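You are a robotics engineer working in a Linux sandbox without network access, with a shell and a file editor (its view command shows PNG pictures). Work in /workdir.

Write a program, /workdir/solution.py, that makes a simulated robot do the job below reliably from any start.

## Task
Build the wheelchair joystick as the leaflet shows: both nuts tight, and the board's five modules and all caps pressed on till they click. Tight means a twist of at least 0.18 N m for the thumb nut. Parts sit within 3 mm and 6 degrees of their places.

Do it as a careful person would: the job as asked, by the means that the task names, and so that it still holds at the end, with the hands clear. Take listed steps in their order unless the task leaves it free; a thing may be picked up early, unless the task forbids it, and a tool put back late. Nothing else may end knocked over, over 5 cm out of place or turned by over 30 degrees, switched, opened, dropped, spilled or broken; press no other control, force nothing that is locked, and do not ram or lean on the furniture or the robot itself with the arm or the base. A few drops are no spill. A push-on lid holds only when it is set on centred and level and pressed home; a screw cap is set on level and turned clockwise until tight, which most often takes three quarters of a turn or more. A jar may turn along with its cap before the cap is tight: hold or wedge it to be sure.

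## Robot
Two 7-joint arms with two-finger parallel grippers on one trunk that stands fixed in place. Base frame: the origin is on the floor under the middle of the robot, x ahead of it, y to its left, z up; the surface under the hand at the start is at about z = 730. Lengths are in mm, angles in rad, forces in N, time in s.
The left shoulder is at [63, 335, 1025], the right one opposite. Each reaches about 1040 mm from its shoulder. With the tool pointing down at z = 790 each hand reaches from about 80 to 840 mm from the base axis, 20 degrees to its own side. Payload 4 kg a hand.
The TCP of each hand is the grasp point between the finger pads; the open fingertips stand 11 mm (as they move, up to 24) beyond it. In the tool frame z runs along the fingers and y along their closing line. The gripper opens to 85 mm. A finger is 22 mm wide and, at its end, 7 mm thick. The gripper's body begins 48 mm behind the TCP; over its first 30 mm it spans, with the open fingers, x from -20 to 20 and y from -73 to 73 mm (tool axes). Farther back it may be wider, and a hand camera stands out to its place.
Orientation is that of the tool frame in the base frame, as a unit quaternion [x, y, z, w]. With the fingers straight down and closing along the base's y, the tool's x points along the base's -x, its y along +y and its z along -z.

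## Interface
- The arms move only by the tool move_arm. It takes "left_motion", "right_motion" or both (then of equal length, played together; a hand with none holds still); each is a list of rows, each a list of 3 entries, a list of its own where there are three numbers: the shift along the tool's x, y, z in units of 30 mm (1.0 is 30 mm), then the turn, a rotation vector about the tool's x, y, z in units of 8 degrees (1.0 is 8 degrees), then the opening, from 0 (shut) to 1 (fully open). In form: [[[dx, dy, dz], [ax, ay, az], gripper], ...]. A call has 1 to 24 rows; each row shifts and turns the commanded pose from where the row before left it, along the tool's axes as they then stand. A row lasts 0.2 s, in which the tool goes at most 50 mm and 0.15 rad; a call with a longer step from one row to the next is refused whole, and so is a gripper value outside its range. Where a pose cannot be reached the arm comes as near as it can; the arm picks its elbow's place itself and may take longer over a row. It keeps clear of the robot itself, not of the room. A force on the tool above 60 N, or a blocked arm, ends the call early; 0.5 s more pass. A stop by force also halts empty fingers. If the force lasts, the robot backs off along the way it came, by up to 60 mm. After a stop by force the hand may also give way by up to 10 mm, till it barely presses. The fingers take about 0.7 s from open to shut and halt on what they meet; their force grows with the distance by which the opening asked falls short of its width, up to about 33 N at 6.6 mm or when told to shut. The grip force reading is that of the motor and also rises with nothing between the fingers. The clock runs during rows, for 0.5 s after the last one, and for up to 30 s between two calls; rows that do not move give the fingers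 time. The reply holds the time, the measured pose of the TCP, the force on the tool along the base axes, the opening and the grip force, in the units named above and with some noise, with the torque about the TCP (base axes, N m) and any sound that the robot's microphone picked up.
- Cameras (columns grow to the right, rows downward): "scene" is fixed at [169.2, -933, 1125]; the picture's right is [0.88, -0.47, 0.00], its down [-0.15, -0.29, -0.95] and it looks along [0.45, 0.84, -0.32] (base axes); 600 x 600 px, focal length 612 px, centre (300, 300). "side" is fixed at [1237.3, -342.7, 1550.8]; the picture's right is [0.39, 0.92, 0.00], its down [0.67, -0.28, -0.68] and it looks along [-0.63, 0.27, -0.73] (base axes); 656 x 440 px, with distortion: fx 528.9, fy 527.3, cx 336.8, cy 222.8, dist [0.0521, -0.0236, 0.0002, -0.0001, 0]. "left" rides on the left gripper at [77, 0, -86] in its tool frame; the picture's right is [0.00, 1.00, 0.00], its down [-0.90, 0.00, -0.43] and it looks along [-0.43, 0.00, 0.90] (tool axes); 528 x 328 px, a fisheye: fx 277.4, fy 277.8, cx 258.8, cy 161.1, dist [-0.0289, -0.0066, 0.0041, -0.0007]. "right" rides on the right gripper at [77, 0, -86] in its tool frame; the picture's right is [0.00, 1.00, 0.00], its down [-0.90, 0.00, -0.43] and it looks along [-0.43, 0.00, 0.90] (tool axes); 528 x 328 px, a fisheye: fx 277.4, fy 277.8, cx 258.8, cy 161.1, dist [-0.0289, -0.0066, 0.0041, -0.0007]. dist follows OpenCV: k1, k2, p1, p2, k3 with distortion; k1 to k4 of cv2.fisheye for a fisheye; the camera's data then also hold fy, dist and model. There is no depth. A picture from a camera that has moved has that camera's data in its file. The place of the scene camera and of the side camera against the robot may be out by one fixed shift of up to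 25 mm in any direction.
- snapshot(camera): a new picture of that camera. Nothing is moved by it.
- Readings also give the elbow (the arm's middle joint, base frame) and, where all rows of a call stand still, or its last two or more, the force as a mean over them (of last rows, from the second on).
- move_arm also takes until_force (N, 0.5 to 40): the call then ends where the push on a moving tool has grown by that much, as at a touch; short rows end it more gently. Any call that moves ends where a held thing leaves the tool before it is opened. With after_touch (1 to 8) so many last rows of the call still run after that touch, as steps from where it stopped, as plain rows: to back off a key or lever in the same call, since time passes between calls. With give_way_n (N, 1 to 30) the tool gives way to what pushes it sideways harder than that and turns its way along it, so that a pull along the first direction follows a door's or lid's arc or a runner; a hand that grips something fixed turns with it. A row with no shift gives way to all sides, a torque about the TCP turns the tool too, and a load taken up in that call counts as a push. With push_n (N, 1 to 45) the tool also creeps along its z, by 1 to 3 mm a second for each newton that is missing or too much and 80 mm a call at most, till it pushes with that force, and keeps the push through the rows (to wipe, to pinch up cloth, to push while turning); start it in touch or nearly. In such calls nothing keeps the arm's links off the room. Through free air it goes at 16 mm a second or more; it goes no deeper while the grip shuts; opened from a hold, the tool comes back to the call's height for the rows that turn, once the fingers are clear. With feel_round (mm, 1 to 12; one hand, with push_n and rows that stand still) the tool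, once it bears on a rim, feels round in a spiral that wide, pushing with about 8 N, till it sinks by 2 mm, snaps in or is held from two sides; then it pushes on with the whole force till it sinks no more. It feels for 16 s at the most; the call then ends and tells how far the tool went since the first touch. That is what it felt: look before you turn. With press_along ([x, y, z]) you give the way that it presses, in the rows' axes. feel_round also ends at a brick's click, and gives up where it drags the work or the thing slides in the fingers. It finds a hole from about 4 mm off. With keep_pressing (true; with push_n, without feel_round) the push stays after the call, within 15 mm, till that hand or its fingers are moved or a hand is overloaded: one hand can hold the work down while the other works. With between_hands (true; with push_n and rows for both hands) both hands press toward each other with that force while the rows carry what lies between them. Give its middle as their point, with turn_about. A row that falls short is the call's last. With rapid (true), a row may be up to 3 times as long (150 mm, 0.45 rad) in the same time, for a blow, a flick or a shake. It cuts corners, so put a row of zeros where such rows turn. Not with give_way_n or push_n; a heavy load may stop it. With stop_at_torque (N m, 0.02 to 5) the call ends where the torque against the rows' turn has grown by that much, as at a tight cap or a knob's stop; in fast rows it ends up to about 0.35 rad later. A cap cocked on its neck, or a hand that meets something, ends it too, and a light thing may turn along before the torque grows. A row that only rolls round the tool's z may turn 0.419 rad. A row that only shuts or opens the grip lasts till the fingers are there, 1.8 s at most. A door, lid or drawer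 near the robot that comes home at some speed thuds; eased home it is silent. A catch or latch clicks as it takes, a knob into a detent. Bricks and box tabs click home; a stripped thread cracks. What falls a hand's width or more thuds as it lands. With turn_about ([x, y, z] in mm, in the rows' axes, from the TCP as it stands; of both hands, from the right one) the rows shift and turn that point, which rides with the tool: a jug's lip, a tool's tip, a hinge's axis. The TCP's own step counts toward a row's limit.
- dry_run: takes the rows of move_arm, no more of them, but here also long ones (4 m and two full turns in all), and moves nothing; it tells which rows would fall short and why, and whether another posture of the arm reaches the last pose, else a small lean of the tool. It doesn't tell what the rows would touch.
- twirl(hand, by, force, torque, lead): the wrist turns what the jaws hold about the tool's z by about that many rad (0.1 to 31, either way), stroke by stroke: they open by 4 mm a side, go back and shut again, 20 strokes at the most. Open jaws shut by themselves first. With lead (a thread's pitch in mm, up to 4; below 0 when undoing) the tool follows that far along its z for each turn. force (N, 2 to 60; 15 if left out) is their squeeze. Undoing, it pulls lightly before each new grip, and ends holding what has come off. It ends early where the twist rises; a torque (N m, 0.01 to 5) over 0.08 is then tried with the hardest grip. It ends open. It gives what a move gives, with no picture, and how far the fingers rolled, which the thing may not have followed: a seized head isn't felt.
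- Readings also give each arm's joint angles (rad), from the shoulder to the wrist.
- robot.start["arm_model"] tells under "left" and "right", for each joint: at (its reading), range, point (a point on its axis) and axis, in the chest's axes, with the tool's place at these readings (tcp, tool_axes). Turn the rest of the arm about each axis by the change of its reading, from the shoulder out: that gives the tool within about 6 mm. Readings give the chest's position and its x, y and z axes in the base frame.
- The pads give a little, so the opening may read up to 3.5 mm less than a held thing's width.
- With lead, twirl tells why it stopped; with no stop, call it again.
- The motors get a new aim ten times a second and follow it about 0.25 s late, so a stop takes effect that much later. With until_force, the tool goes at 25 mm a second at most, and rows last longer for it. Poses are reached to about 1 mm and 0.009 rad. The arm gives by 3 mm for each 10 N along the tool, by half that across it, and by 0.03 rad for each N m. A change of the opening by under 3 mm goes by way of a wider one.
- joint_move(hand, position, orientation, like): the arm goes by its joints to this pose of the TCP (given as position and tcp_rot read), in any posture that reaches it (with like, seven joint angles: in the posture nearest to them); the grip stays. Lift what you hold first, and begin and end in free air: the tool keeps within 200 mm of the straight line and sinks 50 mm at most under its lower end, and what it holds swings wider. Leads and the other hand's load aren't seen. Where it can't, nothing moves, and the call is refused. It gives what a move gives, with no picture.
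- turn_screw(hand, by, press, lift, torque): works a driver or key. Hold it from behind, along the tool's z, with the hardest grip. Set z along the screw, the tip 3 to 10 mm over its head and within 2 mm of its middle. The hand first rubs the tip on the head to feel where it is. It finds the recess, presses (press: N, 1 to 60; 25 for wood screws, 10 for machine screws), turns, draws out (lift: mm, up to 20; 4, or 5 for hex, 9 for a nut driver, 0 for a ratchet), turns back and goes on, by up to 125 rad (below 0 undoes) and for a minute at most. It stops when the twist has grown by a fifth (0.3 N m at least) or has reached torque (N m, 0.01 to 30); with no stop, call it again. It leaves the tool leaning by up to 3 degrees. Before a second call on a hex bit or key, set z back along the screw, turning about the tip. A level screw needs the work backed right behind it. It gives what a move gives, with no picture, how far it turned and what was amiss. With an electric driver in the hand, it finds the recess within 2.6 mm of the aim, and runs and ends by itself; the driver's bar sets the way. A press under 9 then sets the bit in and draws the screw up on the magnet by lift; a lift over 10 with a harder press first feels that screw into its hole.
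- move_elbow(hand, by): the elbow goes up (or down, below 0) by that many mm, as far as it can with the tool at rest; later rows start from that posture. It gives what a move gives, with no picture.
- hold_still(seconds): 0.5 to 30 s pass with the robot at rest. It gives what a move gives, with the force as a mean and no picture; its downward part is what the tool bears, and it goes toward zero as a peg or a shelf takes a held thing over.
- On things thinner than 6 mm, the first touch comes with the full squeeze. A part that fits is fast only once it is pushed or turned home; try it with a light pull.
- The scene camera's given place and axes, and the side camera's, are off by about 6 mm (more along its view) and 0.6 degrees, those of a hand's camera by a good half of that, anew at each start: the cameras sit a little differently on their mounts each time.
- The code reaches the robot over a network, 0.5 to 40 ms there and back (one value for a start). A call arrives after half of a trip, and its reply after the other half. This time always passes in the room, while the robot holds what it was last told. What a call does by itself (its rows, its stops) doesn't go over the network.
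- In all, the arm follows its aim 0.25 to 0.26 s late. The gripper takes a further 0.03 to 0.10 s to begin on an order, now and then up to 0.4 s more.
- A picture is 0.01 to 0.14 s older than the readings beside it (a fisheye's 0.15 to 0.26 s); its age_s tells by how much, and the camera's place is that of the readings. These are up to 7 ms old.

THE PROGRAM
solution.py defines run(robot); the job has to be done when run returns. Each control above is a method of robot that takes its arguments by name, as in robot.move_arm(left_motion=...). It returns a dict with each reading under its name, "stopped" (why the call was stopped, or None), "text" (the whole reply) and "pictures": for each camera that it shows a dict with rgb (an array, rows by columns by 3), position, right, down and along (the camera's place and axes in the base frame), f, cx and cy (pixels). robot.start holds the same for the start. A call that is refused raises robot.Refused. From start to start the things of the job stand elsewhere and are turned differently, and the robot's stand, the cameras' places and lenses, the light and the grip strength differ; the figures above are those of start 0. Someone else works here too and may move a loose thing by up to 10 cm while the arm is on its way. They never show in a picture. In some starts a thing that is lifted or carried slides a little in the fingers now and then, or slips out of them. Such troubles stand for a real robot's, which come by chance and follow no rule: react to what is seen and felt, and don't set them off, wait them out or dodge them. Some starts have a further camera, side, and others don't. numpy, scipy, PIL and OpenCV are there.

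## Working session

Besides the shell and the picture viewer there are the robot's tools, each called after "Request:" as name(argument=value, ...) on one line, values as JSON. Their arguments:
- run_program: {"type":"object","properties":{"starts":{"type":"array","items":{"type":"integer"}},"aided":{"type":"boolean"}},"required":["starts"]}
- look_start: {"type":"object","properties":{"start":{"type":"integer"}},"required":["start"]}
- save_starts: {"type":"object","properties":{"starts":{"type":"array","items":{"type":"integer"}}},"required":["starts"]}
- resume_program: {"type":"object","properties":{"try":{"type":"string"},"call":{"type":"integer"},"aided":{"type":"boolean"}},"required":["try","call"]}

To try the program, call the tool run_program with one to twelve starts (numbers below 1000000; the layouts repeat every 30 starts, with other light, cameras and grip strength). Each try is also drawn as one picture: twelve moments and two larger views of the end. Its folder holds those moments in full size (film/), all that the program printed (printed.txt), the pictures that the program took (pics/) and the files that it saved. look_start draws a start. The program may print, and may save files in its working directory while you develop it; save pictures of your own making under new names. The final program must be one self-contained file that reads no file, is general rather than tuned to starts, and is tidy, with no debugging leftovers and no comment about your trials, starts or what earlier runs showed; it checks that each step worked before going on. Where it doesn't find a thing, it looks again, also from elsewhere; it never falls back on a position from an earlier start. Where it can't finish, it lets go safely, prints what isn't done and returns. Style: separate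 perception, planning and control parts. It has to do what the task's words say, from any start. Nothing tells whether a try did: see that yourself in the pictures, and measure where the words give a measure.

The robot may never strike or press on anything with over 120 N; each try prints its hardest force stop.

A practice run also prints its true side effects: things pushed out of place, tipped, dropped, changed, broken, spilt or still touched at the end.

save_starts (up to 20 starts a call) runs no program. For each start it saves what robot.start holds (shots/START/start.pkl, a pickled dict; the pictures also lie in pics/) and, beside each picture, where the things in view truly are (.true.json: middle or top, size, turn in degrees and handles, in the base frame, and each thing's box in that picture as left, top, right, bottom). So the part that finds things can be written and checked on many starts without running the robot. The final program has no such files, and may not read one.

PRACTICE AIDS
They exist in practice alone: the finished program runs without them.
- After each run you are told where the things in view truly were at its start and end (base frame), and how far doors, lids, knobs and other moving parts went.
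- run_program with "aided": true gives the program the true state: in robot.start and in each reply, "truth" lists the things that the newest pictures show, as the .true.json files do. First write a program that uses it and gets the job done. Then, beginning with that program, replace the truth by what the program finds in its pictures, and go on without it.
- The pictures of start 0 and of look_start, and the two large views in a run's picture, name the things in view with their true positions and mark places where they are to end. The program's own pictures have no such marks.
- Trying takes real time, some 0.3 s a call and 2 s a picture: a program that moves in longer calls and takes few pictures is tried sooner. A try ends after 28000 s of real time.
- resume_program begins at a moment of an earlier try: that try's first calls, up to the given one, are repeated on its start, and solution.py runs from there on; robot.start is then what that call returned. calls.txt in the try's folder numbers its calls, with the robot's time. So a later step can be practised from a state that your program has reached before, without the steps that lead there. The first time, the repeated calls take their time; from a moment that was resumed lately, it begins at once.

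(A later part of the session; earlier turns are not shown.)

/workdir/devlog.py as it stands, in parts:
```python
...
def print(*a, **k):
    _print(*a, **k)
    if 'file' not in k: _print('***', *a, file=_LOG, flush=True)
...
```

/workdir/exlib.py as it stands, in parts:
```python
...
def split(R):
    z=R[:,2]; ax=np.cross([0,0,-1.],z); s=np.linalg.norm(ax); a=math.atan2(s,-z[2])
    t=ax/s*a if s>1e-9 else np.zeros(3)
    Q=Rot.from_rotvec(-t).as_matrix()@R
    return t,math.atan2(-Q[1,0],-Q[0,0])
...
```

Request:
run_program(starts=[472,451,454,455,459,460,463,466,469,470,474,478])

```text
start 472: the program ran to its end; ended at 1183 s after 644 calls; force stops 0; side effects: none; picture: runs/026_start472/film.png
truly, at the start (base frame, mm): joystick base middle [634.0, -74.0, 760.0], turned -91.0 degrees; stick unit middle [498.0, -129.0, 777.0], turned 167.0 degrees; centring cone middle [530.0, 2.0, 736.0], turned 56.0 degrees; stick gaiter middle [449.0, -416.0, 745.0], turned -156.0 degrees; gaiter ring middle [572.0, -264.0, 735.0], turned 13.0 degrees; goalpost handle middle [517.0, -474.0, 748.0], turned -178.0 degrees; circuit board middle [510.0, 240.0, 748.0], turned -103.0 degrees; joystick cover middle [772.0, 139.0, 752.0], turned -88.0 degrees; handle cap middle [662.0, -329.0, 739.0], turned -60.0 degrees; plug-in fuse middle [513.0, -35.0, 739.0], turned 85.0 degrees; radio module middle [702.0, 72.0, 740.0], turned 128.0 degrees; buzzer middle [445.0, 379.0, 738.0], turned -133.0 degrees; relay middle [677.0, 204.0, 739.0], turned -72.0 degrees; display middle [739.0, 324.0, 744.0], turned 19.0 degrees; thumb nut middle [524.0, -384.0, 737.0], turned -162.0 degrees; thumb nut middle [810.0, -362.0, 737.0], turned 144.0 degrees
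truly, at the end (base frame, mm): joystick base middle [633.0, -74.0, 760.0], turned -92.0 degrees; stick unit middle [635.0, -20.0, 787.0], turned 178.0 degrees; centring cone middle [635.0, -20.0, 768.0], turned 54.0 degrees; stick gaiter middle [635.0, -20.0, 793.0], turned -113.0 degrees; gaiter ring middle [636.0, -19.0, 786.0], turned 26.0 degrees; goalpost handle middle [635.0, -19.0, 829.0], turned -92.0 degrees; circuit board middle [631.0, -106.0, 752.0], turned -92.0 degrees; joystick cover middle [633.0, -74.0, 762.0], turned -92.0 degrees; handle cap middle [635.0, -20.0, 832.0], turned -32.0 degrees; plug-in fuse middle [630.0, -142.0, 761.0], turned 88.0 degrees; radio module middle [630.0, -157.0, 762.0], turned 87.0 degrees; buzzer middle [631.0, -121.0, 759.0], turned -179.0 degrees; relay middle [632.0, -96.0, 761.0], turned -91.0 degrees; display middle [633.0, -70.0, 765.0], turned -92.0 degrees; thumb nut middle [629.0, -176.0, 785.0], turned -157.0 degrees; thumb nut middle [637.0, 27.0, 785.0], turned -125.0 degrees
Fitted the stick unit.
Fitted the centring cone.
Fitted the circuit board.
Fitted the buzzer.
Fitted the fuse.
Fitted the radio module.
Fitted the display.
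Fitted the relay.
Fitted the cover.
Fitted the first thumb nut.
Fitted the second thumb nut.
Fitted the blue cap.
Fitted the red cap.
Fitted the green cap.
Fitted the yellow cap.
Fitted the gaiter.
Fitted the gaiter ring.
Fitted the handle.
Fitted the handle cap.
The joystick is built.

start 451: the program ran to its end; ended at 1151 s after 613 calls; force stops 0; side effects: none; picture: runs/026_start451/film.png
truly, at the start (base frame, mm): joystick base middle [614.0, -35.0, 760.0], turned -97.0 degrees; stick unit middle [529.0, 387.0, 777.0], turned 109.0 degrees; centring cone middle [726.0, -107.0, 736.0], turned 33.0 degrees; stick gaiter middle [469.0, -188.0, 745.0], turned 93.0 degrees; gaiter ring middle [565.0, -530.0, 735.0], turned -102.0 degrees; goalpost handle middle [719.0, -214.0, 748.0], turned -173.0 degrees; circuit board middle [477.0, 206.0, 748.0], turned -90.0 degrees; joystick cover middle [720.0, 170.0, 752.0], turned -92.0 degrees; handle cap middle [565.0, -429.0, 739.0], turned -89.0 degrees; plug-in fuse middle [431.0, 378.0, 739.0], turned 40.0 degrees; radio module middle [630.0, 340.0, 740.0], turned -154.0 degrees; buzzer middle [878.0, 90.0, 738.0], turned 2.0 degrees; relay middle [733.0, 403.0, 739.0], turned -31.0 degrees; display middle [429.0, 335.0, 744.0], turned 180.0 degrees; thumb nut middle [654.0, -382.0, 737.0], turned -129.0 degrees; thumb nut middle [739.0, -33.0, 737.0], turned -157.0 degrees
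truly, at the end (base frame, mm): joystick base middle [614.0, -34.0, 760.0], turned -99.0 degrees; stick unit middle [623.0, 20.0, 787.0], turned 81.0 degrees; centring cone middle [623.0, 19.0, 768.0], turned 39.0 degrees; stick gaiter middle [624.0, 20.0, 793.0], turned 84.0 degrees; gaiter ring middle [624.0, 19.0, 786.0], turned -66.0 degrees; goalpost handle middle [622.0, 19.0, 829.0], turned -99.0 degrees; circuit board middle [610.0, -66.0, 752.0], turned -99.0 degrees; joystick cover middle [614.0, -33.0, 762.0], turned -99.0 degrees; handle cap middle [623.0, 20.0, 832.0], turned -52.0 degrees; plug-in fuse middle [605.0, -102.0, 761.0], turned 82.0 degrees; buzzer middle [608.0, -81.0, 759.0], turned -36.0 degrees; display middle [615.0, -31.0, 765.0], turned 82.0 degrees; thumb nut middle [630.0, 67.0, 785.0], turned -110.0 degrees; thumb nut middle [599.0, -135.0, 785.0], turned 160.0 degrees; key cap middle [594.0, -67.0, 786.0], turned 65.0 degrees; key cap middle [589.0, -94.0, 786.0], turned 57.0 degrees
Fitted the stick unit.
Fitted the centring cone.
Fitted the circuit board.
Setback: the buzzer has been moved.
Fitted the buzzer.
Fitted the fuse.
Setback: the radio module has to be reached in another way.
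Setback: the radio module has to be reached in another way.
Fitted the radio module.
Fitted the display.
Fitted the relay.
Fitted the cover.
Fitted the first thumb nut.
Fitted the second thumb nut.
Fitted the blue cap.
Fitted the red cap.
Fitted the green cap.
Fitted the yellow cap.
Fitted the gaiter.
Fitted the gaiter ring.
Fitted the handle.
Fitted the handle cap.
The joystick is built.

start 454: the program ran to its end; ended at 1064 s after 574 calls; force stops 0; side effects: none; picture: runs/026_start454/film.png
truly, at the start (base frame, mm): joystick base middle [583.0, -76.0, 760.0], turned 59.0 degrees; stick unit middle [432.0, -78.0, 777.0], turned -35.0 degrees; centring cone middle [469.0, 268.0, 736.0], turned -170.0 degrees; stick gaiter middle [762.0, -279.0, 745.0], turned -91.0 degrees; gaiter ring middle [704.0, -360.0, 735.0], turned 61.0 degrees; goalpost handle middle [875.0, -296.0, 748.0], turned 120.0 degrees; circuit board middle [609.0, 274.0, 748.0], turned -77.0 degrees; joystick cover middle [841.0, 285.0, 752.0], turned 15.0 degrees; handle cap middle [753.0, 8.0, 739.0], turned -14.0 degrees; plug-in fuse middle [397.0, 166.0, 739.0], turned -18.0 degrees; radio module middle [614.0, 387.0, 740.0], turned 34.0 degrees; buzzer middle [563.0, 105.0, 738.0], turned 117.0 degrees; relay middle [613.0, 174.0, 739.0], turned -39.0 degrees; display middle [659.0, 395.0, 744.0], turned 125.0 degrees; thumb nut middle [439.0, -17.0, 737.0], turned 50.0 degrees; thumb nut middle [654.0, -239.0, 737.0], turned 26.0 degrees
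truly, at the end (base frame, mm): joystick base middle [583.0, -74.0, 760.0], turned 58.0 degrees; stick unit middle [553.0, -119.0, 787.0], turned -32.0 degrees; centring cone middle [553.0, -119.0, 768.0], turned -172.0 degrees; stick gaiter middle [554.0, -120.0, 793.0], turned -78.0 degrees; gaiter ring middle [553.0, -120.0, 786.0], turned 73.0 degrees; goalpost handle middle [553.0, -118.0, 829.0], turned -122.0 degrees; circuit board middle [600.0, -47.0, 752.0], turned 58.0 degrees; joystick cover middle [582.0, -74.0, 762.0], turned 57.0 degrees; handle cap middle [553.0, -119.0, 832.0], turned 104.0 degrees; plug-in fuse middle [619.0, -16.0, 761.0], turned 58.0 degrees; buzzer middle [608.0, -34.0, 759.0], turned 99.0 degrees; display middle [581.0, -77.0, 765.0], turned 58.0 degrees; thumb nut middle [637.0, 13.0, 785.0], turned 32.0 degrees; thumb nut middle [528.0, -160.0, 785.0], turned 7.0 degrees; key cap middle [614.0, -52.0, 786.0], turned -69.0 degrees; key cap middle [629.0, -28.0, 786.0], turned 91.0 degrees
Fitted the stick unit.
Fitted the centring cone.
Fitted the circuit board.
Fitted the buzzer.
Fitted the fuse.
Fitted the radio module.
Fitted the display.
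Fitted the relay.
Fitted the cover.
Fitted the first thumb nut.
Fitted the second thumb nut.
Fitted the blue cap.
Fitted the red cap.
Fitted the green cap.
Fitted the yellow cap.
Fitted the gaiter.
Fitted the gaiter ring.
Fitted the handle.
Fitted the handle cap.
The joystick is built.

start 455: the program ran to its end; ended at 1354 s after 706 calls; force stops 0; side effects: none; picture: runs/026_start455/film.png
truly, at the start (base frame, mm): joystick base middle [503.0, 45.0, 760.0], turned -109.0 degrees; stick unit middle [392.0, 36.0, 777.0], turned 30.0 degrees; centring cone middle [632.0, -2.0, 736.0], turned -41.0 degrees; stick gaiter middle [661.0, -302.0, 745.0], turned 9.0 degrees; gaiter ring middle [576.0, -166.0, 735.0], turned 100.0 degrees; goalpost handle middle [571.0, -361.0, 748.0], turned -112.0 degrees; circuit board middle [523.0, 250.0, 748.0], turned -102.0 degrees; joystick cover middle [694.0, 273.0, 752.0], turned -88.0 degrees; handle cap middle [376.0, -243.0, 739.0], turned -107.0 degrees; plug-in fuse middle [541.0, 492.0, 739.0], turned 177.0 degrees; radio module middle [735.0, 87.0, 740.0], turned -99.0 degrees; buzzer middle [789.0, 280.0, 738.0], turned -32.0 degrees; relay middle [520.0, 401.0, 739.0], turned -50.0 degrees; display middle [411.0, 342.0, 744.0], turned 21.0 degrees; thumb nut middle [553.0, -255.0, 737.0], turned -118.0 degrees; thumb nut middle [744.0, -76.0, 737.0], turned -78.0 degrees
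truly, at the end (base frame, mm): joystick base middle [503.0, 48.0, 760.0], turned -112.0 degrees; stick unit middle [523.0, 99.0, 787.0], turned 68.0 degrees; centring cone middle [522.0, 99.0, 768.0], turned -47.0 degrees; stick gaiter middle [524.0, 99.0, 793.0], turned 33.0 degrees; gaiter ring middle [524.0, 99.0, 786.0], turned 107.0 degrees; goalpost handle middle [523.0, 100.0, 829.0], turned -112.0 degrees; circuit board middle [492.0, 19.0, 752.0], turned -112.0 degrees; joystick cover middle [503.0, 48.0, 762.0], turned -112.0 degrees; handle cap middle [523.0, 99.0, 832.0], turned -85.0 degrees; plug-in fuse middle [478.0, -15.0, 761.0], turned 68.0 degrees; radio module middle [472.0, -29.0, 762.0], turned -112.0 degrees; buzzer middle [486.0, 5.0, 759.0], turned -173.0 degrees; relay middle [495.0, 28.0, 761.0], turned -112.0 degrees; display middle [505.0, 52.0, 765.0], turned 69.0 degrees; thumb nut middle [465.0, -47.0, 785.0], turned -148.0 degrees; thumb nut middle [541.0, 143.0, 785.0], turned 5.0 degrees
Fitted the stick unit.
Fitted the centring cone.
Fitted the circuit board.
Fitted the buzzer.
Fitted the fuse.
Fitted the radio module.
Fitted the display.
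Fitted the relay.
Fitted the cover.
Fitted the first thumb nut.
Fitted the second thumb nut.
Fitted the blue cap.
Fitted the red cap.
Fitted the green cap.
Fitted the yellow cap.
Fitted the gaiter.
Fitted the gaiter ring.
Fitted the handle.
Fitted the handle cap.
The joystick is built.

start 459: the program ran to its end; ended at 1211 s after 663 calls; force stops 0; side effects: none; picture: runs/026_start459/film.png
truly, at the start (base frame, mm): joystick base middle [450.0, 65.0, 760.0], turned 124.0 degrees; stick unit middle [312.0, 72.0, 777.0], turned 59.0 degrees; centring cone middle [607.0, 34.0, 736.0], turned -77.0 degrees; stick gaiter middle [543.0, -102.0, 745.0], turned 92.0 degrees; gaiter ring middle [464.0, -405.0, 735.0], turned -86.0 degrees; goalpost handle middle [620.0, -174.0, 748.0], turned 34.0 degrees; circuit board middle [392.0, 374.0, 748.0], turned -68.0 degrees; joystick cover middle [743.0, 373.0, 752.0], turned -176.0 degrees; handle cap middle [409.0, -116.0, 739.0], turned 90.0 degrees; plug-in fuse middle [466.0, 520.0, 739.0], turned 56.0 degrees; radio module middle [363.0, 206.0, 740.0], turned 112.0 degrees; buzzer middle [305.0, 306.0, 738.0], turned 21.0 degrees; relay middle [385.0, 247.0, 739.0], turned -138.0 degrees; display middle [437.0, 242.0, 744.0], turned -39.0 degrees; thumb nut middle [680.0, 99.0, 737.0], turned -58.0 degrees; thumb nut middle [629.0, 105.0, 737.0], turned 161.0 degrees
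truly, at the end (base frame, mm): joystick base middle [449.0, 64.0, 760.0], turned 123.0 degrees; stick unit middle [479.0, 18.0, 787.0], turned 32.0 degrees; centring cone middle [479.0, 19.0, 768.0], turned -75.0 degrees; stick gaiter middle [479.0, 18.0, 793.0], turned 124.0 degrees; gaiter ring middle [479.0, 19.0, 786.0], turned -55.0 degrees; goalpost handle middle [478.0, 18.0, 829.0], turned 122.0 degrees; circuit board middle [433.0, 91.0, 752.0], turned 123.0 degrees; joystick cover middle [449.0, 63.0, 762.0], turned 122.0 degrees; handle cap middle [479.0, 18.0, 832.0], turned -138.0 degrees; plug-in fuse middle [414.0, 121.0, 761.0], turned -57.0 degrees; radio module middle [405.0, 134.0, 762.0], turned 123.0 degrees; buzzer middle [425.0, 103.0, 759.0], turned -6.0 degrees; relay middle [438.0, 82.0, 761.0], turned 123.0 degrees; display middle [452.0, 60.0, 765.0], turned -58.0 degrees; thumb nut middle [395.0, 150.0, 785.0], turned 118.0 degrees; thumb nut middle [504.0, -22.0, 785.0], turned 80.0 degrees
Fitted the stick unit.
Fitted the centring cone.
Fitted the circuit board.
Fitted the buzzer.
Fitted the fuse.
Fitted the radio module.
Fitted the display.
Fitted the relay.
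Fitted the cover.
Fitted the first thumb nut.
Fitted the second thumb nut.
Fitted the blue cap.
Fitted the red cap.
Fitted the green cap.
Fitted the yellow cap.
Fitted the gaiter.
Fitted the gaiter ring.
Setback: the handle did not go onto its seat.
Fitted the handle.
Setback: the handle cap shifted in the fingers.
Fitted the handle cap.
The joystick is built.

start 460: the program ran to its end; ended at 1110 s after 598 calls; force stops 0; side effects: none; picture: runs/026_start460/film.png
truly, at the start (base frame, mm): joystick base middle [583.0, 61.0, 760.0], turned 95.0 degrees; stick unit middle [454.0, 199.0, 777.0], turned -25.0 degrees; centring cone middle [443.0, 372.0, 736.0], turned 21.0 degrees; stick gaiter middle [588.0, -207.0, 745.0], turned -89.0 degrees; gaiter ring middle [702.0, -208.0, 735.0], turned -111.0 degrees; goalpost handle middle [683.0, -308.0, 748.0], turned 179.0 degrees; circuit board middle [629.0, 291.0, 748.0], turned -102.0 degrees; joystick cover middle [733.0, 360.0, 752.0], turned -93.0 degrees; handle cap middle [740.0, -40.0, 739.0], turned -93.0 degrees; plug-in fuse middle [477.0, 456.0, 739.0], turned 30.0 degrees; radio module middle [503.0, 119.0, 740.0], turned -169.0 degrees; buzzer middle [559.0, 367.0, 738.0], turned -87.0 degrees; relay middle [479.0, 284.0, 739.0], turned -52.0 degrees; display middle [525.0, 417.0, 744.0], turned -88.0 degrees; thumb nut middle [706.0, 168.0, 737.0], turned -167.0 degrees; thumb nut middle [508.0, 72.0, 737.0], turned 146.0 degrees
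truly, at the end (base frame, mm): joystick base middle [583.0, 62.0, 760.0], turned 93.0 degrees; stick unit middle [587.0, 7.0, 787.0], turned 3.0 degrees; centring cone middle [586.0, 7.0, 768.0], turned -21.0 degrees; stick gaiter middle [587.0, 7.0, 793.0], turned -101.0 degrees; gaiter ring middle [587.0, 7.0, 786.0], turned -124.0 degrees; goalpost handle middle [587.0, 8.0, 829.0], turned -87.0 degrees; circuit board middle [582.0, 94.0, 752.0], turned 93.0 degrees; joystick cover middle [583.0, 62.0, 762.0], turned 94.0 degrees; handle cap middle [587.0, 7.0, 832.0], turned -30.0 degrees; plug-in fuse middle [580.0, 130.0, 760.0], turned -88.0 degrees; radio module middle [579.0, 145.0, 762.0], turned -87.0 degrees; buzzer middle [581.0, 109.0, 759.0], turned -114.0 degrees; relay middle [582.0, 84.0, 761.0], turned -87.0 degrees; display middle [583.0, 58.0, 765.0], turned -87.0 degrees; thumb nut middle [577.0, 164.0, 785.0], turned 150.0 degrees; thumb nut middle [589.0, -40.0, 785.0], turned 107.0 degrees
Fitted the stick unit.
Fitted the centring cone.
Fitted the circuit board.
Fitted the buzzer.
Fitted the fuse.
Fitted the radio module.
Fitted the display.
Fitted the relay.
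Setback: the cover has been moved.
Fitted the cover.
Fitted the first thumb nut.
Fitted the second thumb nut.
Fitted the blue cap.
Fitted the red cap.
Fitted the green cap.
Fitted the yellow cap.
Fitted the gaiter.
Fitted the gaiter ring.
Fitted the handle.
Fitted the handle cap.
The joystick is built.

start 463: the program ran to its end; ended at 941 s after 515 calls; force stops 0; side effects: none; picture: runs/026_start463/film.png
truly, at the start (base frame, mm): joystick base middle [492.0, 12.0, 760.0], turned -82.0 degrees; stick unit middle [408.0, 242.0, 777.0], turned 139.0 degrees; centring cone middle [645.0, 202.0, 736.0], turned -170.0 degrees; stick gaiter middle [590.0, -124.0, 745.0], turned 14.0 degrees; gaiter ring middle [389.0, -33.0, 735.0], turned -117.0 degrees; goalpost handle middle [516.0, -307.0, 748.0], turned -99.0 degrees; circuit board middle [400.0, 359.0, 748.0], turned -60.0 degrees; joystick cover middle [616.0, 361.0, 752.0], turned -81.0 degrees; handle cap middle [406.0, -161.0, 739.0], turned 47.0 degrees; plug-in fuse middle [583.0, 209.0, 739.0], turned 109.0 degrees; radio module middle [509.0, 431.0, 740.0], turned -41.0 degrees; buzzer middle [482.0, 480.0, 738.0], turned -42.0 degrees; relay middle [344.0, 221.0, 739.0], turned -147.0 degrees; display middle [367.0, 499.0, 744.0], turned 83.0 degrees; thumb nut middle [589.0, -205.0, 737.0], turned 100.0 degrees; thumb nut middle [639.0, -222.0, 737.0], turned 83.0 degrees
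truly, at the end (base frame, mm): joystick base middle [491.0, 10.0, 760.0], turned -84.0 degrees; stick unit middle [486.0, 64.0, 787.0], turned 96.0 degrees; centring cone middle [486.0, 64.0, 768.0], turned 167.0 degrees; stick gaiter middle [486.0, 64.0, 793.0], turned 35.0 degrees; gaiter ring middle [486.0, 64.0, 786.0], turned -156.0 degrees; goalpost handle middle [485.0, 65.0, 829.0], turned -84.0 degrees; circuit board middle [495.0, -22.0, 752.0], turned -84.0 degrees; joystick cover middle [491.0, 9.0, 762.0], turned -84.0 degrees; handle cap middle [486.0, 64.0, 832.0], turned 68.0 degrees; plug-in fuse middle [499.0, -58.0, 762.0], turned 98.0 degrees; radio module middle [500.0, -73.0, 762.0], turned -84.0 degrees; buzzer middle [497.0, -37.0, 759.0], turned -96.0 degrees; relay middle [494.0, -12.0, 761.0], turned -84.0 degrees; display middle [491.0, 14.0, 765.0], turned -85.0 degrees; thumb nut middle [502.0, -92.0, 785.0], turned 83.0 degrees; thumb nut middle [480.0, 111.0, 785.0], turned 102.0 degrees
Fitted the stick unit.
Fitted the centring cone.
Fitted the circuit board.
Fitted the buzzer.
Fitted the fuse.
Fitted the radio module.
Fitted the display.
Fitted the relay.
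Fitted the cover.
Fitted the first thumb nut.
Fitted the second thumb nut.
Fitted the blue cap.
Fitted the red cap.
Fitted the green cap.
Fitted the yellow cap.
Fitted the gaiter.
Fitted the gaiter ring.
Fitted the handle.
Fitted the handle cap.
The joystick is built.

start 466: the program ran to its end; ended at 1379 s after 696 calls; force stops 0; side effects: none; picture: runs/026_start466/film.png
truly, at the start (base frame, mm): joystick base middle [422.0, -101.0, 760.0], turned 172.0 degrees; stick unit middle [326.0, 302.0, 777.0], turned 100.0 degrees; centring cone middle [383.0, 99.0, 736.0], turned 20.0 degrees; stick gaiter middle [590.0, 74.0, 745.0], turned -50.0 degrees; gaiter ring middle [654.0, -245.0, 735.0], turned 163.0 degrees; goalpost handle middle [482.0, -342.0, 748.0], turned -54.0 degrees; circuit board middle [429.0, 311.0, 748.0], turned -91.0 degrees; joystick cover middle [561.0, 300.0, 752.0], turned 78.0 degrees; handle cap middle [266.0, -243.0, 739.0], turned -166.0 degrees; plug-in fuse middle [454.0, 18.0, 739.0], turned -116.0 degrees; radio module middle [341.0, 119.0, 740.0], turned 101.0 degrees; buzzer middle [417.0, 462.0, 738.0], turned 140.0 degrees; relay middle [358.0, 154.0, 739.0], turned -178.0 degrees; display middle [526.0, 140.0, 744.0], turned 92.0 degrees; thumb nut middle [413.0, -7.0, 737.0], turned -175.0 degrees; thumb nut middle [636.0, -388.0, 737.0], turned -113.0 degrees
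truly, at the end (base frame, mm): joystick base middle [414.0, -101.0, 760.0], turned 171.0 degrees; stick unit middle [468.0, -110.0, 787.0], turned -10.0 degrees; centring cone middle [467.0, -110.0, 768.0], turned -6.0 degrees; stick gaiter middle [468.0, -109.0, 793.0], turned -60.0 degrees; gaiter ring middle [468.0, -108.0, 786.0], turned -176.0 degrees; goalpost handle middle [467.0, -110.0, 829.0], turned -10.0 degrees; circuit board middle [382.0, -96.0, 752.0], turned 170.0 degrees; joystick cover middle [414.0, -102.0, 762.0], turned 170.0 degrees; handle cap middle [468.0, -110.0, 832.0], turned 49.0 degrees; plug-in fuse middle [347.0, -89.0, 761.0], turned 171.0 degrees; radio module middle [331.0, -87.0, 762.0], turned -10.0 degrees; buzzer middle [367.0, -93.0, 759.0], turned 70.0 degrees; relay middle [392.0, -97.0, 761.0], turned -9.0 degrees; display middle [417.0, -102.0, 765.0], turned -9.0 degrees; thumb nut middle [514.0, -118.0, 785.0], turned 160.0 degrees; thumb nut middle [313.0, -84.0, 785.0], turned -112.0 degrees
Setback: the stick unit did not go onto its seat.
Fitted the stick unit.
Fitted the centring cone.
Fitted the circuit board.
Fitted the buzzer.
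Fitted the fuse.
Fitted the radio module.
Fitted the display.
Fitted the relay.
Fitted the cover.
Fitted the first thumb nut.
Fitted the second thumb nut.
Fitted the blue cap.
Fitted the red cap.
Fitted the green cap.
Fitted the yellow cap.
Fitted the gaiter.
Fitted the gaiter ring.
Fitted the handle.
Fitted the handle cap.
The joystick is built.

start 469: the program ran to its end; ended at 1196 s after 632 calls; force stops 0; side effects: none; picture: runs/026_start469/film.png
truly, at the start (base frame, mm): joystick base middle [466.0, 79.0, 760.0], turned 6.0 degrees; stick unit middle [460.0, 174.0, 777.0], turned 158.0 degrees; centring cone middle [277.0, 7.0, 736.0], turned 64.0 degrees; stick gaiter middle [349.0, -196.0, 745.0], turned -108.0 degrees; gaiter ring middle [561.0, -43.0, 735.0], turned -148.0 degrees; goalpost handle middle [311.0, -312.0, 748.0], turned -80.0 degrees; circuit board middle [340.0, 304.0, 748.0], turned -81.0 degrees; joystick cover middle [562.0, 264.0, 752.0], turned -87.0 degrees; handle cap middle [553.0, -481.0, 739.0], turned -160.0 degrees; plug-in fuse middle [409.0, 254.0, 739.0], turned -111.0 degrees; radio module middle [584.0, 421.0, 740.0], turned 163.0 degrees; buzzer middle [249.0, 339.0, 738.0], turned 145.0 degrees; relay middle [261.0, 258.0, 739.0], turned -24.0 degrees; display middle [361.0, 432.0, 744.0], turned 139.0 degrees; thumb nut middle [428.0, -321.0, 737.0], turned -85.0 degrees; thumb nut middle [330.0, -104.0, 737.0], turned -165.0 degrees
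truly, at the end (base frame, mm): joystick base middle [459.0, 81.0, 760.0], turned 4.0 degrees; stick unit middle [404.0, 77.0, 787.0], turned 4.0 degrees; centring cone middle [404.0, 77.0, 768.0], turned 83.0 degrees; stick gaiter middle [405.0, 77.0, 793.0], turned 63.0 degrees; gaiter ring middle [405.0, 78.0, 786.0], turned -160.0 degrees; goalpost handle middle [404.0, 77.0, 829.0], turned -177.0 degrees; circuit board middle [492.0, 83.0, 752.0], turned 4.0 degrees; joystick cover middle [459.0, 81.0, 762.0], turned 4.0 degrees; handle cap middle [404.0, 77.0, 832.0], turned -93.0 degrees; plug-in fuse middle [528.0, 85.0, 761.0], turned -177.0 degrees; radio module middle [543.0, 86.0, 762.0], turned -176.0 degrees; buzzer middle [507.0, 84.0, 759.0], turned -107.0 degrees; relay middle [482.0, 82.0, 761.0], turned 3.0 degrees; display middle [456.0, 80.0, 765.0], turned 4.0 degrees; thumb nut middle [561.0, 87.0, 785.0], turned -77.0 degrees; thumb nut middle [358.0, 75.0, 785.0], turned -177.0 degrees
Setback: the stick unit did not go onto its seat.
Fitted the stick unit.
Fitted the centring cone.
Fitted the circuit board.
Fitted the buzzer.
Fitted the fuse.
Fitted the radio module.
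Fitted the display.
Fitted the relay.
Fitted the cover.
Fitted the first thumb nut.
Fitted the second thumb nut.
Fitted the blue cap.
Fitted the red cap.
Fitted the green cap.
Fitted the yellow cap.
Setback: the gaiter shifted in the fingers.
Fitted the gaiter.
Fitted the gaiter ring.
Fitted the handle.
Fitted the handle cap.
The joystick is built.

start 470: the program ran to its end; ended at 1087 s after 582 calls; force stops 0; side effects: none; picture: runs/026_start470/film.png
truly, at the start (base frame, mm): joystick base middle [414.0, -137.0, 760.0], turned 26.0 degrees; stick unit middle [455.0, 91.0, 777.0], turned 116.0 degrees; centring cone middle [296.0, 3.0, 736.0], turned -169.0 degrees; stick gaiter middle [543.0, -290.0, 745.0], turned -99.0 degrees; gaiter ring middle [653.0, -335.0, 735.0], turned 7.0 degrees; goalpost handle middle [617.0, -496.0, 748.0], turned 40.0 degrees; circuit board middle [347.0, 115.0, 748.0], turned -105.0 degrees; joystick cover middle [570.0, 170.0, 752.0], turned -92.0 degrees; handle cap middle [428.0, -311.0, 739.0], turned 163.0 degrees; plug-in fuse middle [278.0, 87.0, 739.0], turned -166.0 degrees; radio module middle [665.0, 287.0, 740.0], turned -112.0 degrees; buzzer middle [418.0, 203.0, 738.0], turned -107.0 degrees; relay middle [277.0, 245.0, 739.0], turned -6.0 degrees; display middle [483.0, 227.0, 744.0], turned 73.0 degrees; thumb nut middle [584.0, -144.0, 737.0], turned 154.0 degrees; thumb nut middle [262.0, -318.0, 737.0], turned -31.0 degrees
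truly, at the end (base frame, mm): joystick base middle [410.0, -137.0, 760.0], turned 23.0 degrees; stick unit middle [359.0, -158.0, 787.0], turned 113.0 degrees; centring cone middle [359.0, -159.0, 768.0], turned 170.0 degrees; stick gaiter middle [358.0, -158.0, 793.0], turned -61.0 degrees; gaiter ring middle [359.0, -158.0, 786.0], turned 30.0 degrees; goalpost handle middle [359.0, -159.0, 829.0], turned 23.0 degrees; circuit board middle [439.0, -125.0, 752.0], turned 23.0 degrees; joystick cover middle [410.0, -137.0, 762.0], turned 23.0 degrees; handle cap middle [359.0, -158.0, 832.0], turned -174.0 degrees; plug-in fuse middle [472.0, -110.0, 761.0], turned -157.0 degrees; radio module middle [487.0, -104.0, 763.0], turned -156.0 degrees; buzzer middle [453.0, -119.0, 759.0], turned -144.0 degrees; relay middle [430.0, -129.0, 761.0], turned -156.0 degrees; display middle [406.0, -139.0, 765.0], turned 24.0 degrees; thumb nut middle [503.0, -97.0, 785.0], turned 98.0 degrees; thumb nut middle [316.0, -177.0, 785.0], turned 162.0 degrees
Fitted the stick unit.
Fitted the centring cone.
Fitted the circuit board.
Fitted the buzzer.
Fitted the fuse.
Fitted the radio module.
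Fitted the display.
Fitted the relay.
Setback: the cover has been moved.
Fitted the cover.
Fitted the first thumb nut.
Fitted the second thumb nut.
Fitted the blue cap.
Fitted the red cap.
Fitted the green cap.
Fitted the yellow cap.
Fitted the gaiter.
Fitted the gaiter ring.
Fitted the handle.
Fitted the handle cap.
The joystick is built.

start 474: the program ran to its end; ended at 1075 s after 591 calls; force stops 0; side effects: none; picture: runs/026_start474/film.png
truly, at the start (base frame, mm): joystick base middle [504.0, 110.0, 760.0], turned 43.0 degrees; stick unit middle [493.0, 282.0, 777.0], turned -43.0 degrees; centring cone middle [687.0, 57.0, 736.0], turned 127.0 degrees; stick gaiter middle [719.0, -68.0, 745.0], turned 61.0 degrees; gaiter ring middle [733.0, -467.0, 735.0], turned 152.0 degrees; goalpost handle middle [460.0, -445.0, 748.0], turned 123.0 degrees; circuit board middle [602.0, 321.0, 748.0], turned -115.0 degrees; joystick cover middle [726.0, 290.0, 752.0], turned -78.0 degrees; handle cap middle [427.0, -169.0, 739.0], turned 66.0 degrees; plug-in fuse middle [421.0, 379.0, 739.0], turned -7.0 degrees; radio module middle [755.0, 125.0, 740.0], turned 149.0 degrees; buzzer middle [472.0, 414.0, 738.0], turned 179.0 degrees; relay middle [603.0, 438.0, 739.0], turned -178.0 degrees; display middle [741.0, 521.0, 744.0], turned 46.0 degrees; thumb nut middle [595.0, -48.0, 737.0], turned -118.0 degrees; thumb nut middle [682.0, -147.0, 737.0], turned -145.0 degrees
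truly, at the end (base frame, mm): joystick base middle [502.0, 113.0, 760.0], turned 40.0 degrees; stick unit middle [460.0, 78.0, 787.0], turned -50.0 degrees; centring cone middle [461.0, 77.0, 768.0], turned 4.0 degrees; stick gaiter middle [460.0, 77.0, 793.0], turned -110.0 degrees; gaiter ring middle [460.0, 77.0, 786.0], turned -138.0 degrees; goalpost handle middle [461.0, 78.0, 829.0], turned -140.0 degrees; circuit board middle [527.0, 132.0, 752.0], turned 40.0 degrees; joystick cover middle [502.0, 113.0, 762.0], turned 40.0 degrees; handle cap middle [460.0, 78.0, 832.0], turned 91.0 degrees; plug-in fuse middle [554.0, 156.0, 761.0], turned -140.0 degrees; radio module middle [566.0, 166.0, 762.0], turned -140.0 degrees; buzzer middle [538.0, 142.0, 759.0], turned 144.0 degrees; relay middle [519.0, 126.0, 761.0], turned -140.0 degrees; display middle [499.0, 109.0, 765.0], turned -140.0 degrees; thumb nut middle [580.0, 178.0, 785.0], turned -163.0 degrees; thumb nut middle [424.0, 47.0, 785.0], turned 176.0 degrees
Fitted the stick unit.
Setback: the centring cone is not between the fingers.
Setback: the centring cone has been moved.
Fitted the centring cone.
Fitted the circuit board.
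Fitted the buzzer.
Fitted the fuse.
Fitted the radio module.
Fitted the display.
Fitted the relay.
Fitted the cover.
Fitted the first thumb nut.
Fitted the second thumb nut.
Fitted the blue cap.
Fitted the red cap.
Fitted the green cap.
Fitted the yellow cap.
Fitted the gaiter.
Fitted the gaiter ring.
Fitted the handle.
Fitted the handle cap.
The joystick is built.

start 478: the program ran to its end; ended at 964 s after 530 calls; force stops 0; side effects: none; picture: runs/026_start478/film.png
truly, at the start (base frame, mm): joystick base middle [515.0, -60.0, 760.0], turned -90.0 degrees; stick unit middle [393.0, -226.0, 777.0], turned 21.0 degrees; centring cone middle [595.0, -150.0, 736.0], turned -89.0 degrees; stick gaiter middle [389.0, -348.0, 745.0], turned -66.0 degrees; gaiter ring middle [613.0, -294.0, 735.0], turned -44.0 degrees; goalpost handle middle [502.0, -342.0, 748.0], turned 19.0 degrees; circuit board middle [494.0, 210.0, 748.0], turned -108.0 degrees; joystick cover middle [639.0, 117.0, 752.0], turned -88.0 degrees; handle cap middle [320.0, -373.0, 739.0], turned 106.0 degrees; plug-in fuse middle [332.0, -172.0, 739.0], turned 38.0 degrees; radio module middle [394.0, 288.0, 740.0], turned -10.0 degrees; buzzer middle [394.0, -16.0, 738.0], turned 115.0 degrees; relay middle [616.0, 285.0, 739.0], turned -44.0 degrees; display middle [571.0, 117.0, 744.0], turned 140.0 degrees; thumb nut middle [613.0, -73.0, 737.0], turned -23.0 degrees; thumb nut middle [435.0, -506.0, 737.0], turned -122.0 degrees
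truly, at the end (base frame, mm): joystick base middle [515.0, -60.0, 760.0], turned -91.0 degrees; stick unit middle [517.0, -5.0, 787.0], turned 89.0 degrees; centring cone middle [517.0, -6.0, 768.0], turned -75.0 degrees; stick gaiter middle [517.0, -6.0, 793.0], turned -23.0 degrees; gaiter ring middle [517.0, -6.0, 786.0], turned -29.0 degrees; goalpost handle middle [517.0, -5.0, 829.0], turned 89.0 degrees; circuit board middle [514.0, -91.0, 752.0], turned -91.0 degrees; joystick cover middle [515.0, -60.0, 762.0], turned -91.0 degrees; handle cap middle [517.0, -5.0, 832.0], turned -30.0 degrees; plug-in fuse middle [513.0, -127.0, 761.0], turned 88.0 degrees; radio module middle [512.0, -143.0, 762.0], turned -91.0 degrees; buzzer middle [513.0, -106.0, 759.0], turned 114.0 degrees; relay middle [514.0, -81.0, 761.0], turned -92.0 degrees; display middle [514.0, -55.0, 765.0], turned 89.0 degrees; thumb nut middle [512.0, -162.0, 785.0], turned -71.0 degrees; thumb nut middle [517.0, 42.0, 785.0], turned -111.0 degrees
Fitted the stick unit.
Fitted the centring cone.
Fitted the circuit board.
Fitted the buzzer.
Fitted the fuse.
Fitted the radio module.
Fitted the display.
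Fitted the relay.
Fitted the cover.
Fitted the first thumb nut.
Fitted the second thumb nut.
Fitted the blue cap.
Fitted the red cap.
Fitted the green cap.
Fitted the yellow cap.
Fitted the gaiter.
Fitted the gaiter ring.
Fitted the handle.
Fitted the handle cap.
The joystick is built.
```

```bash
cd /workdir && ls runs/026_start472 runs/026_start472/film && ls runs/026_start472/pics | tail -4 && grep -n -i twirl runs/026_start472/calls.txt | head -3 && head -c 600 runs/026_start472/calls.txt; python3 -c "
from PIL import Image; print(Image.open('runs/026_start472/film.png').size)"; cmp solution.py runs/026_start472/solution.py && echo same
```

```text
runs/026_start472:
calls.txt
film
film.png
pics
printed.txt
solution.py

runs/026_start472/film:
00_0s.png
01_55s.png
02_99s.png
03_150s.png
04_216s.png
05_305s.png
06_377s.png
07_525s.png
08_726s.png
09_896s.png
10_1046s.png
11_1183s.png
695_right.json
695_right.png
698_right.json
698_right.png
352:352 682.4 s twirl
450:450 892.6 s twirl
1 4.0 s move_arm
2 4.0 s snapshot
3 7.9 s move_arm
4 7.9 s snapshot
5 10.7 s move_arm
6 10.7 s snapshot
7 13.4 s move_arm
8 13.4 s snapshot
9 16.1 s move_arm
10 16.1 s snapshot
11 18.9 s move_arm
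12 18.9 s snapshot
13 40.7 s move_arm
14 40.8 s snapshot
15 45.3 s move_arm
16 45.3 s snapshot
17 49.2 s move_arm
18 49.2 s snapshot
19 54.9 s move_arm
20 58.9 s move_arm
21 58.9 s snapshot
22 63.5 s move_arm
23 63.5 s snapshot
24 67.4 s move_arm
25 67.4 s snapshot
26 73.1 s move_arm
27 73.9 s move_arm
28 77.2 s move_arm
29 77.2 s snapshot
30 81.2 s move_arm
31 83.3 s move_arm
32 84.6 s move_arm
33 84(1280, 1000)
same
```

View /workdir/runs/026_start472/film.png

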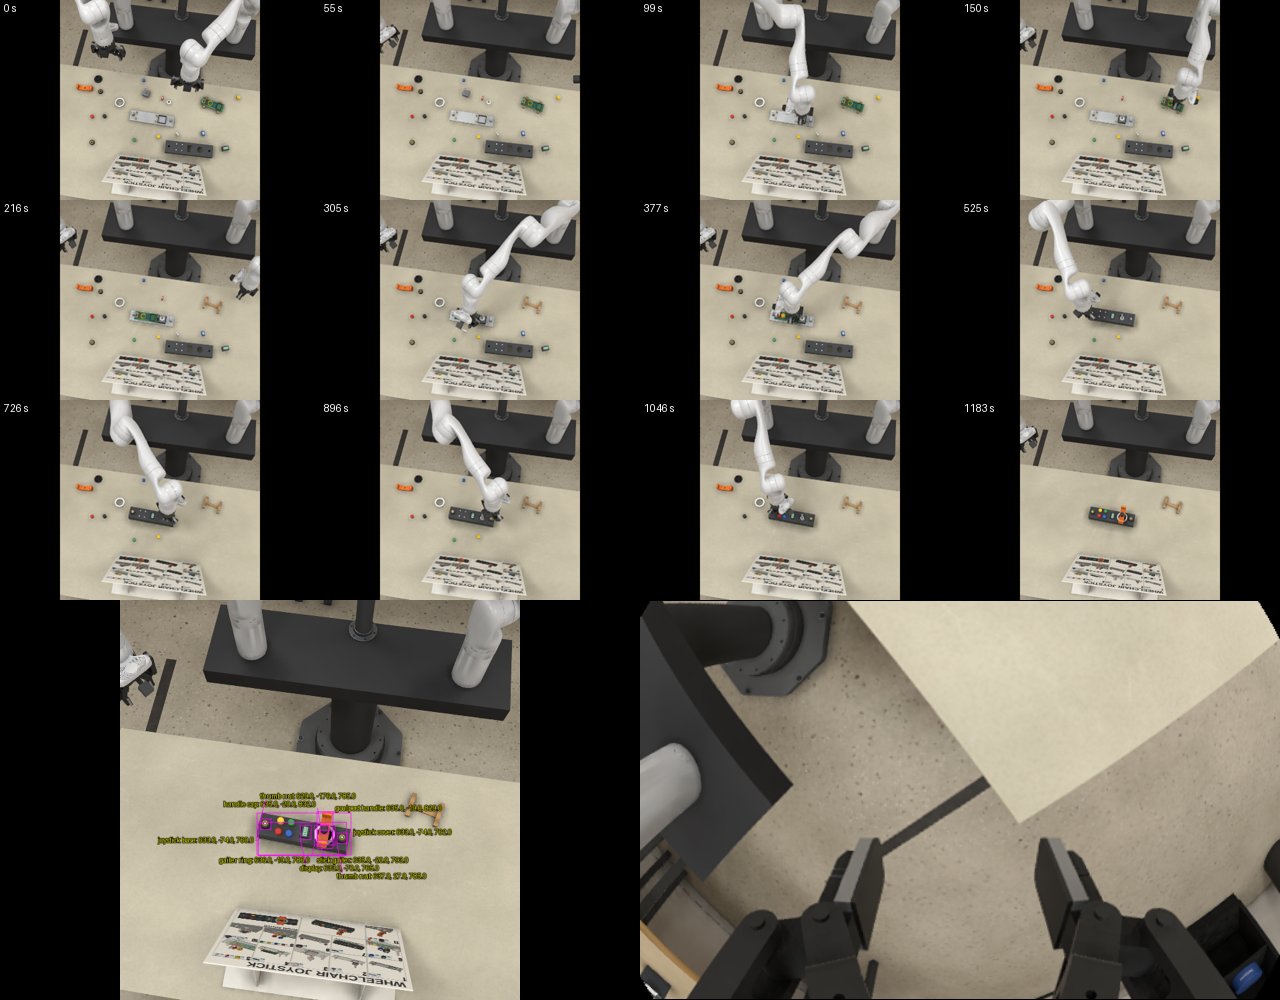

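```bash
cd /workdir && cat > ends.py <<'P'
import sys,glob,cv2,numpy as np
D=sorted(glob.glob('runs/%s_start*'%sys.argv[1])); A=[];B=[]
for d in D:
    f=max(glob.glob(d+'/pics/*.png'),key=lambda f:int(f.split('/')[-1].split('_')[0])); im=cv2.imread(f)[::-1,::-1].copy()
    cv2.putText(im,d.split('start')[1],(5,320),0,0.7,(0,0,255),2); A.append(im)
    im=cv2.resize(cv2.imread(sorted(glob.glob(d+'/film/*.png'))[-1]),(400,400),interpolation=cv2.INTER_AREA)
    cv2.putText(im,d.split('start')[1],(5,390),0,0.7,(0,0,255),2); B.append(im)
    print(d, 'twirls', open(d+'/calls.txt').read().count('twirl'))
for L,n,name in ((A,3,'tmp/ends_close.png'),(B,4,'tmp/ends_wide.png')):
    L+=[L[0]*0]*(-len(L)%n); cv2.imwrite(name,np.vstack([np.hstack(L[i:i+n]) for i in range(0,len(L),n)]))
P
python3 ends.py 026
```

```text
runs/026_start451 twirls 2
runs/026_start454 twirls 2
runs/026_start455 twirls 6
runs/026_start459 twirls 2
runs/026_start460 twirls 2
runs/026_start463 twirls 2
runs/026_start466 twirls 5
runs/026_start469 twirls 2
runs/026_start470 twirls 2
runs/026_start472 twirls 2
runs/026_start474 twirls 2
runs/026_start478 twirls 2
```

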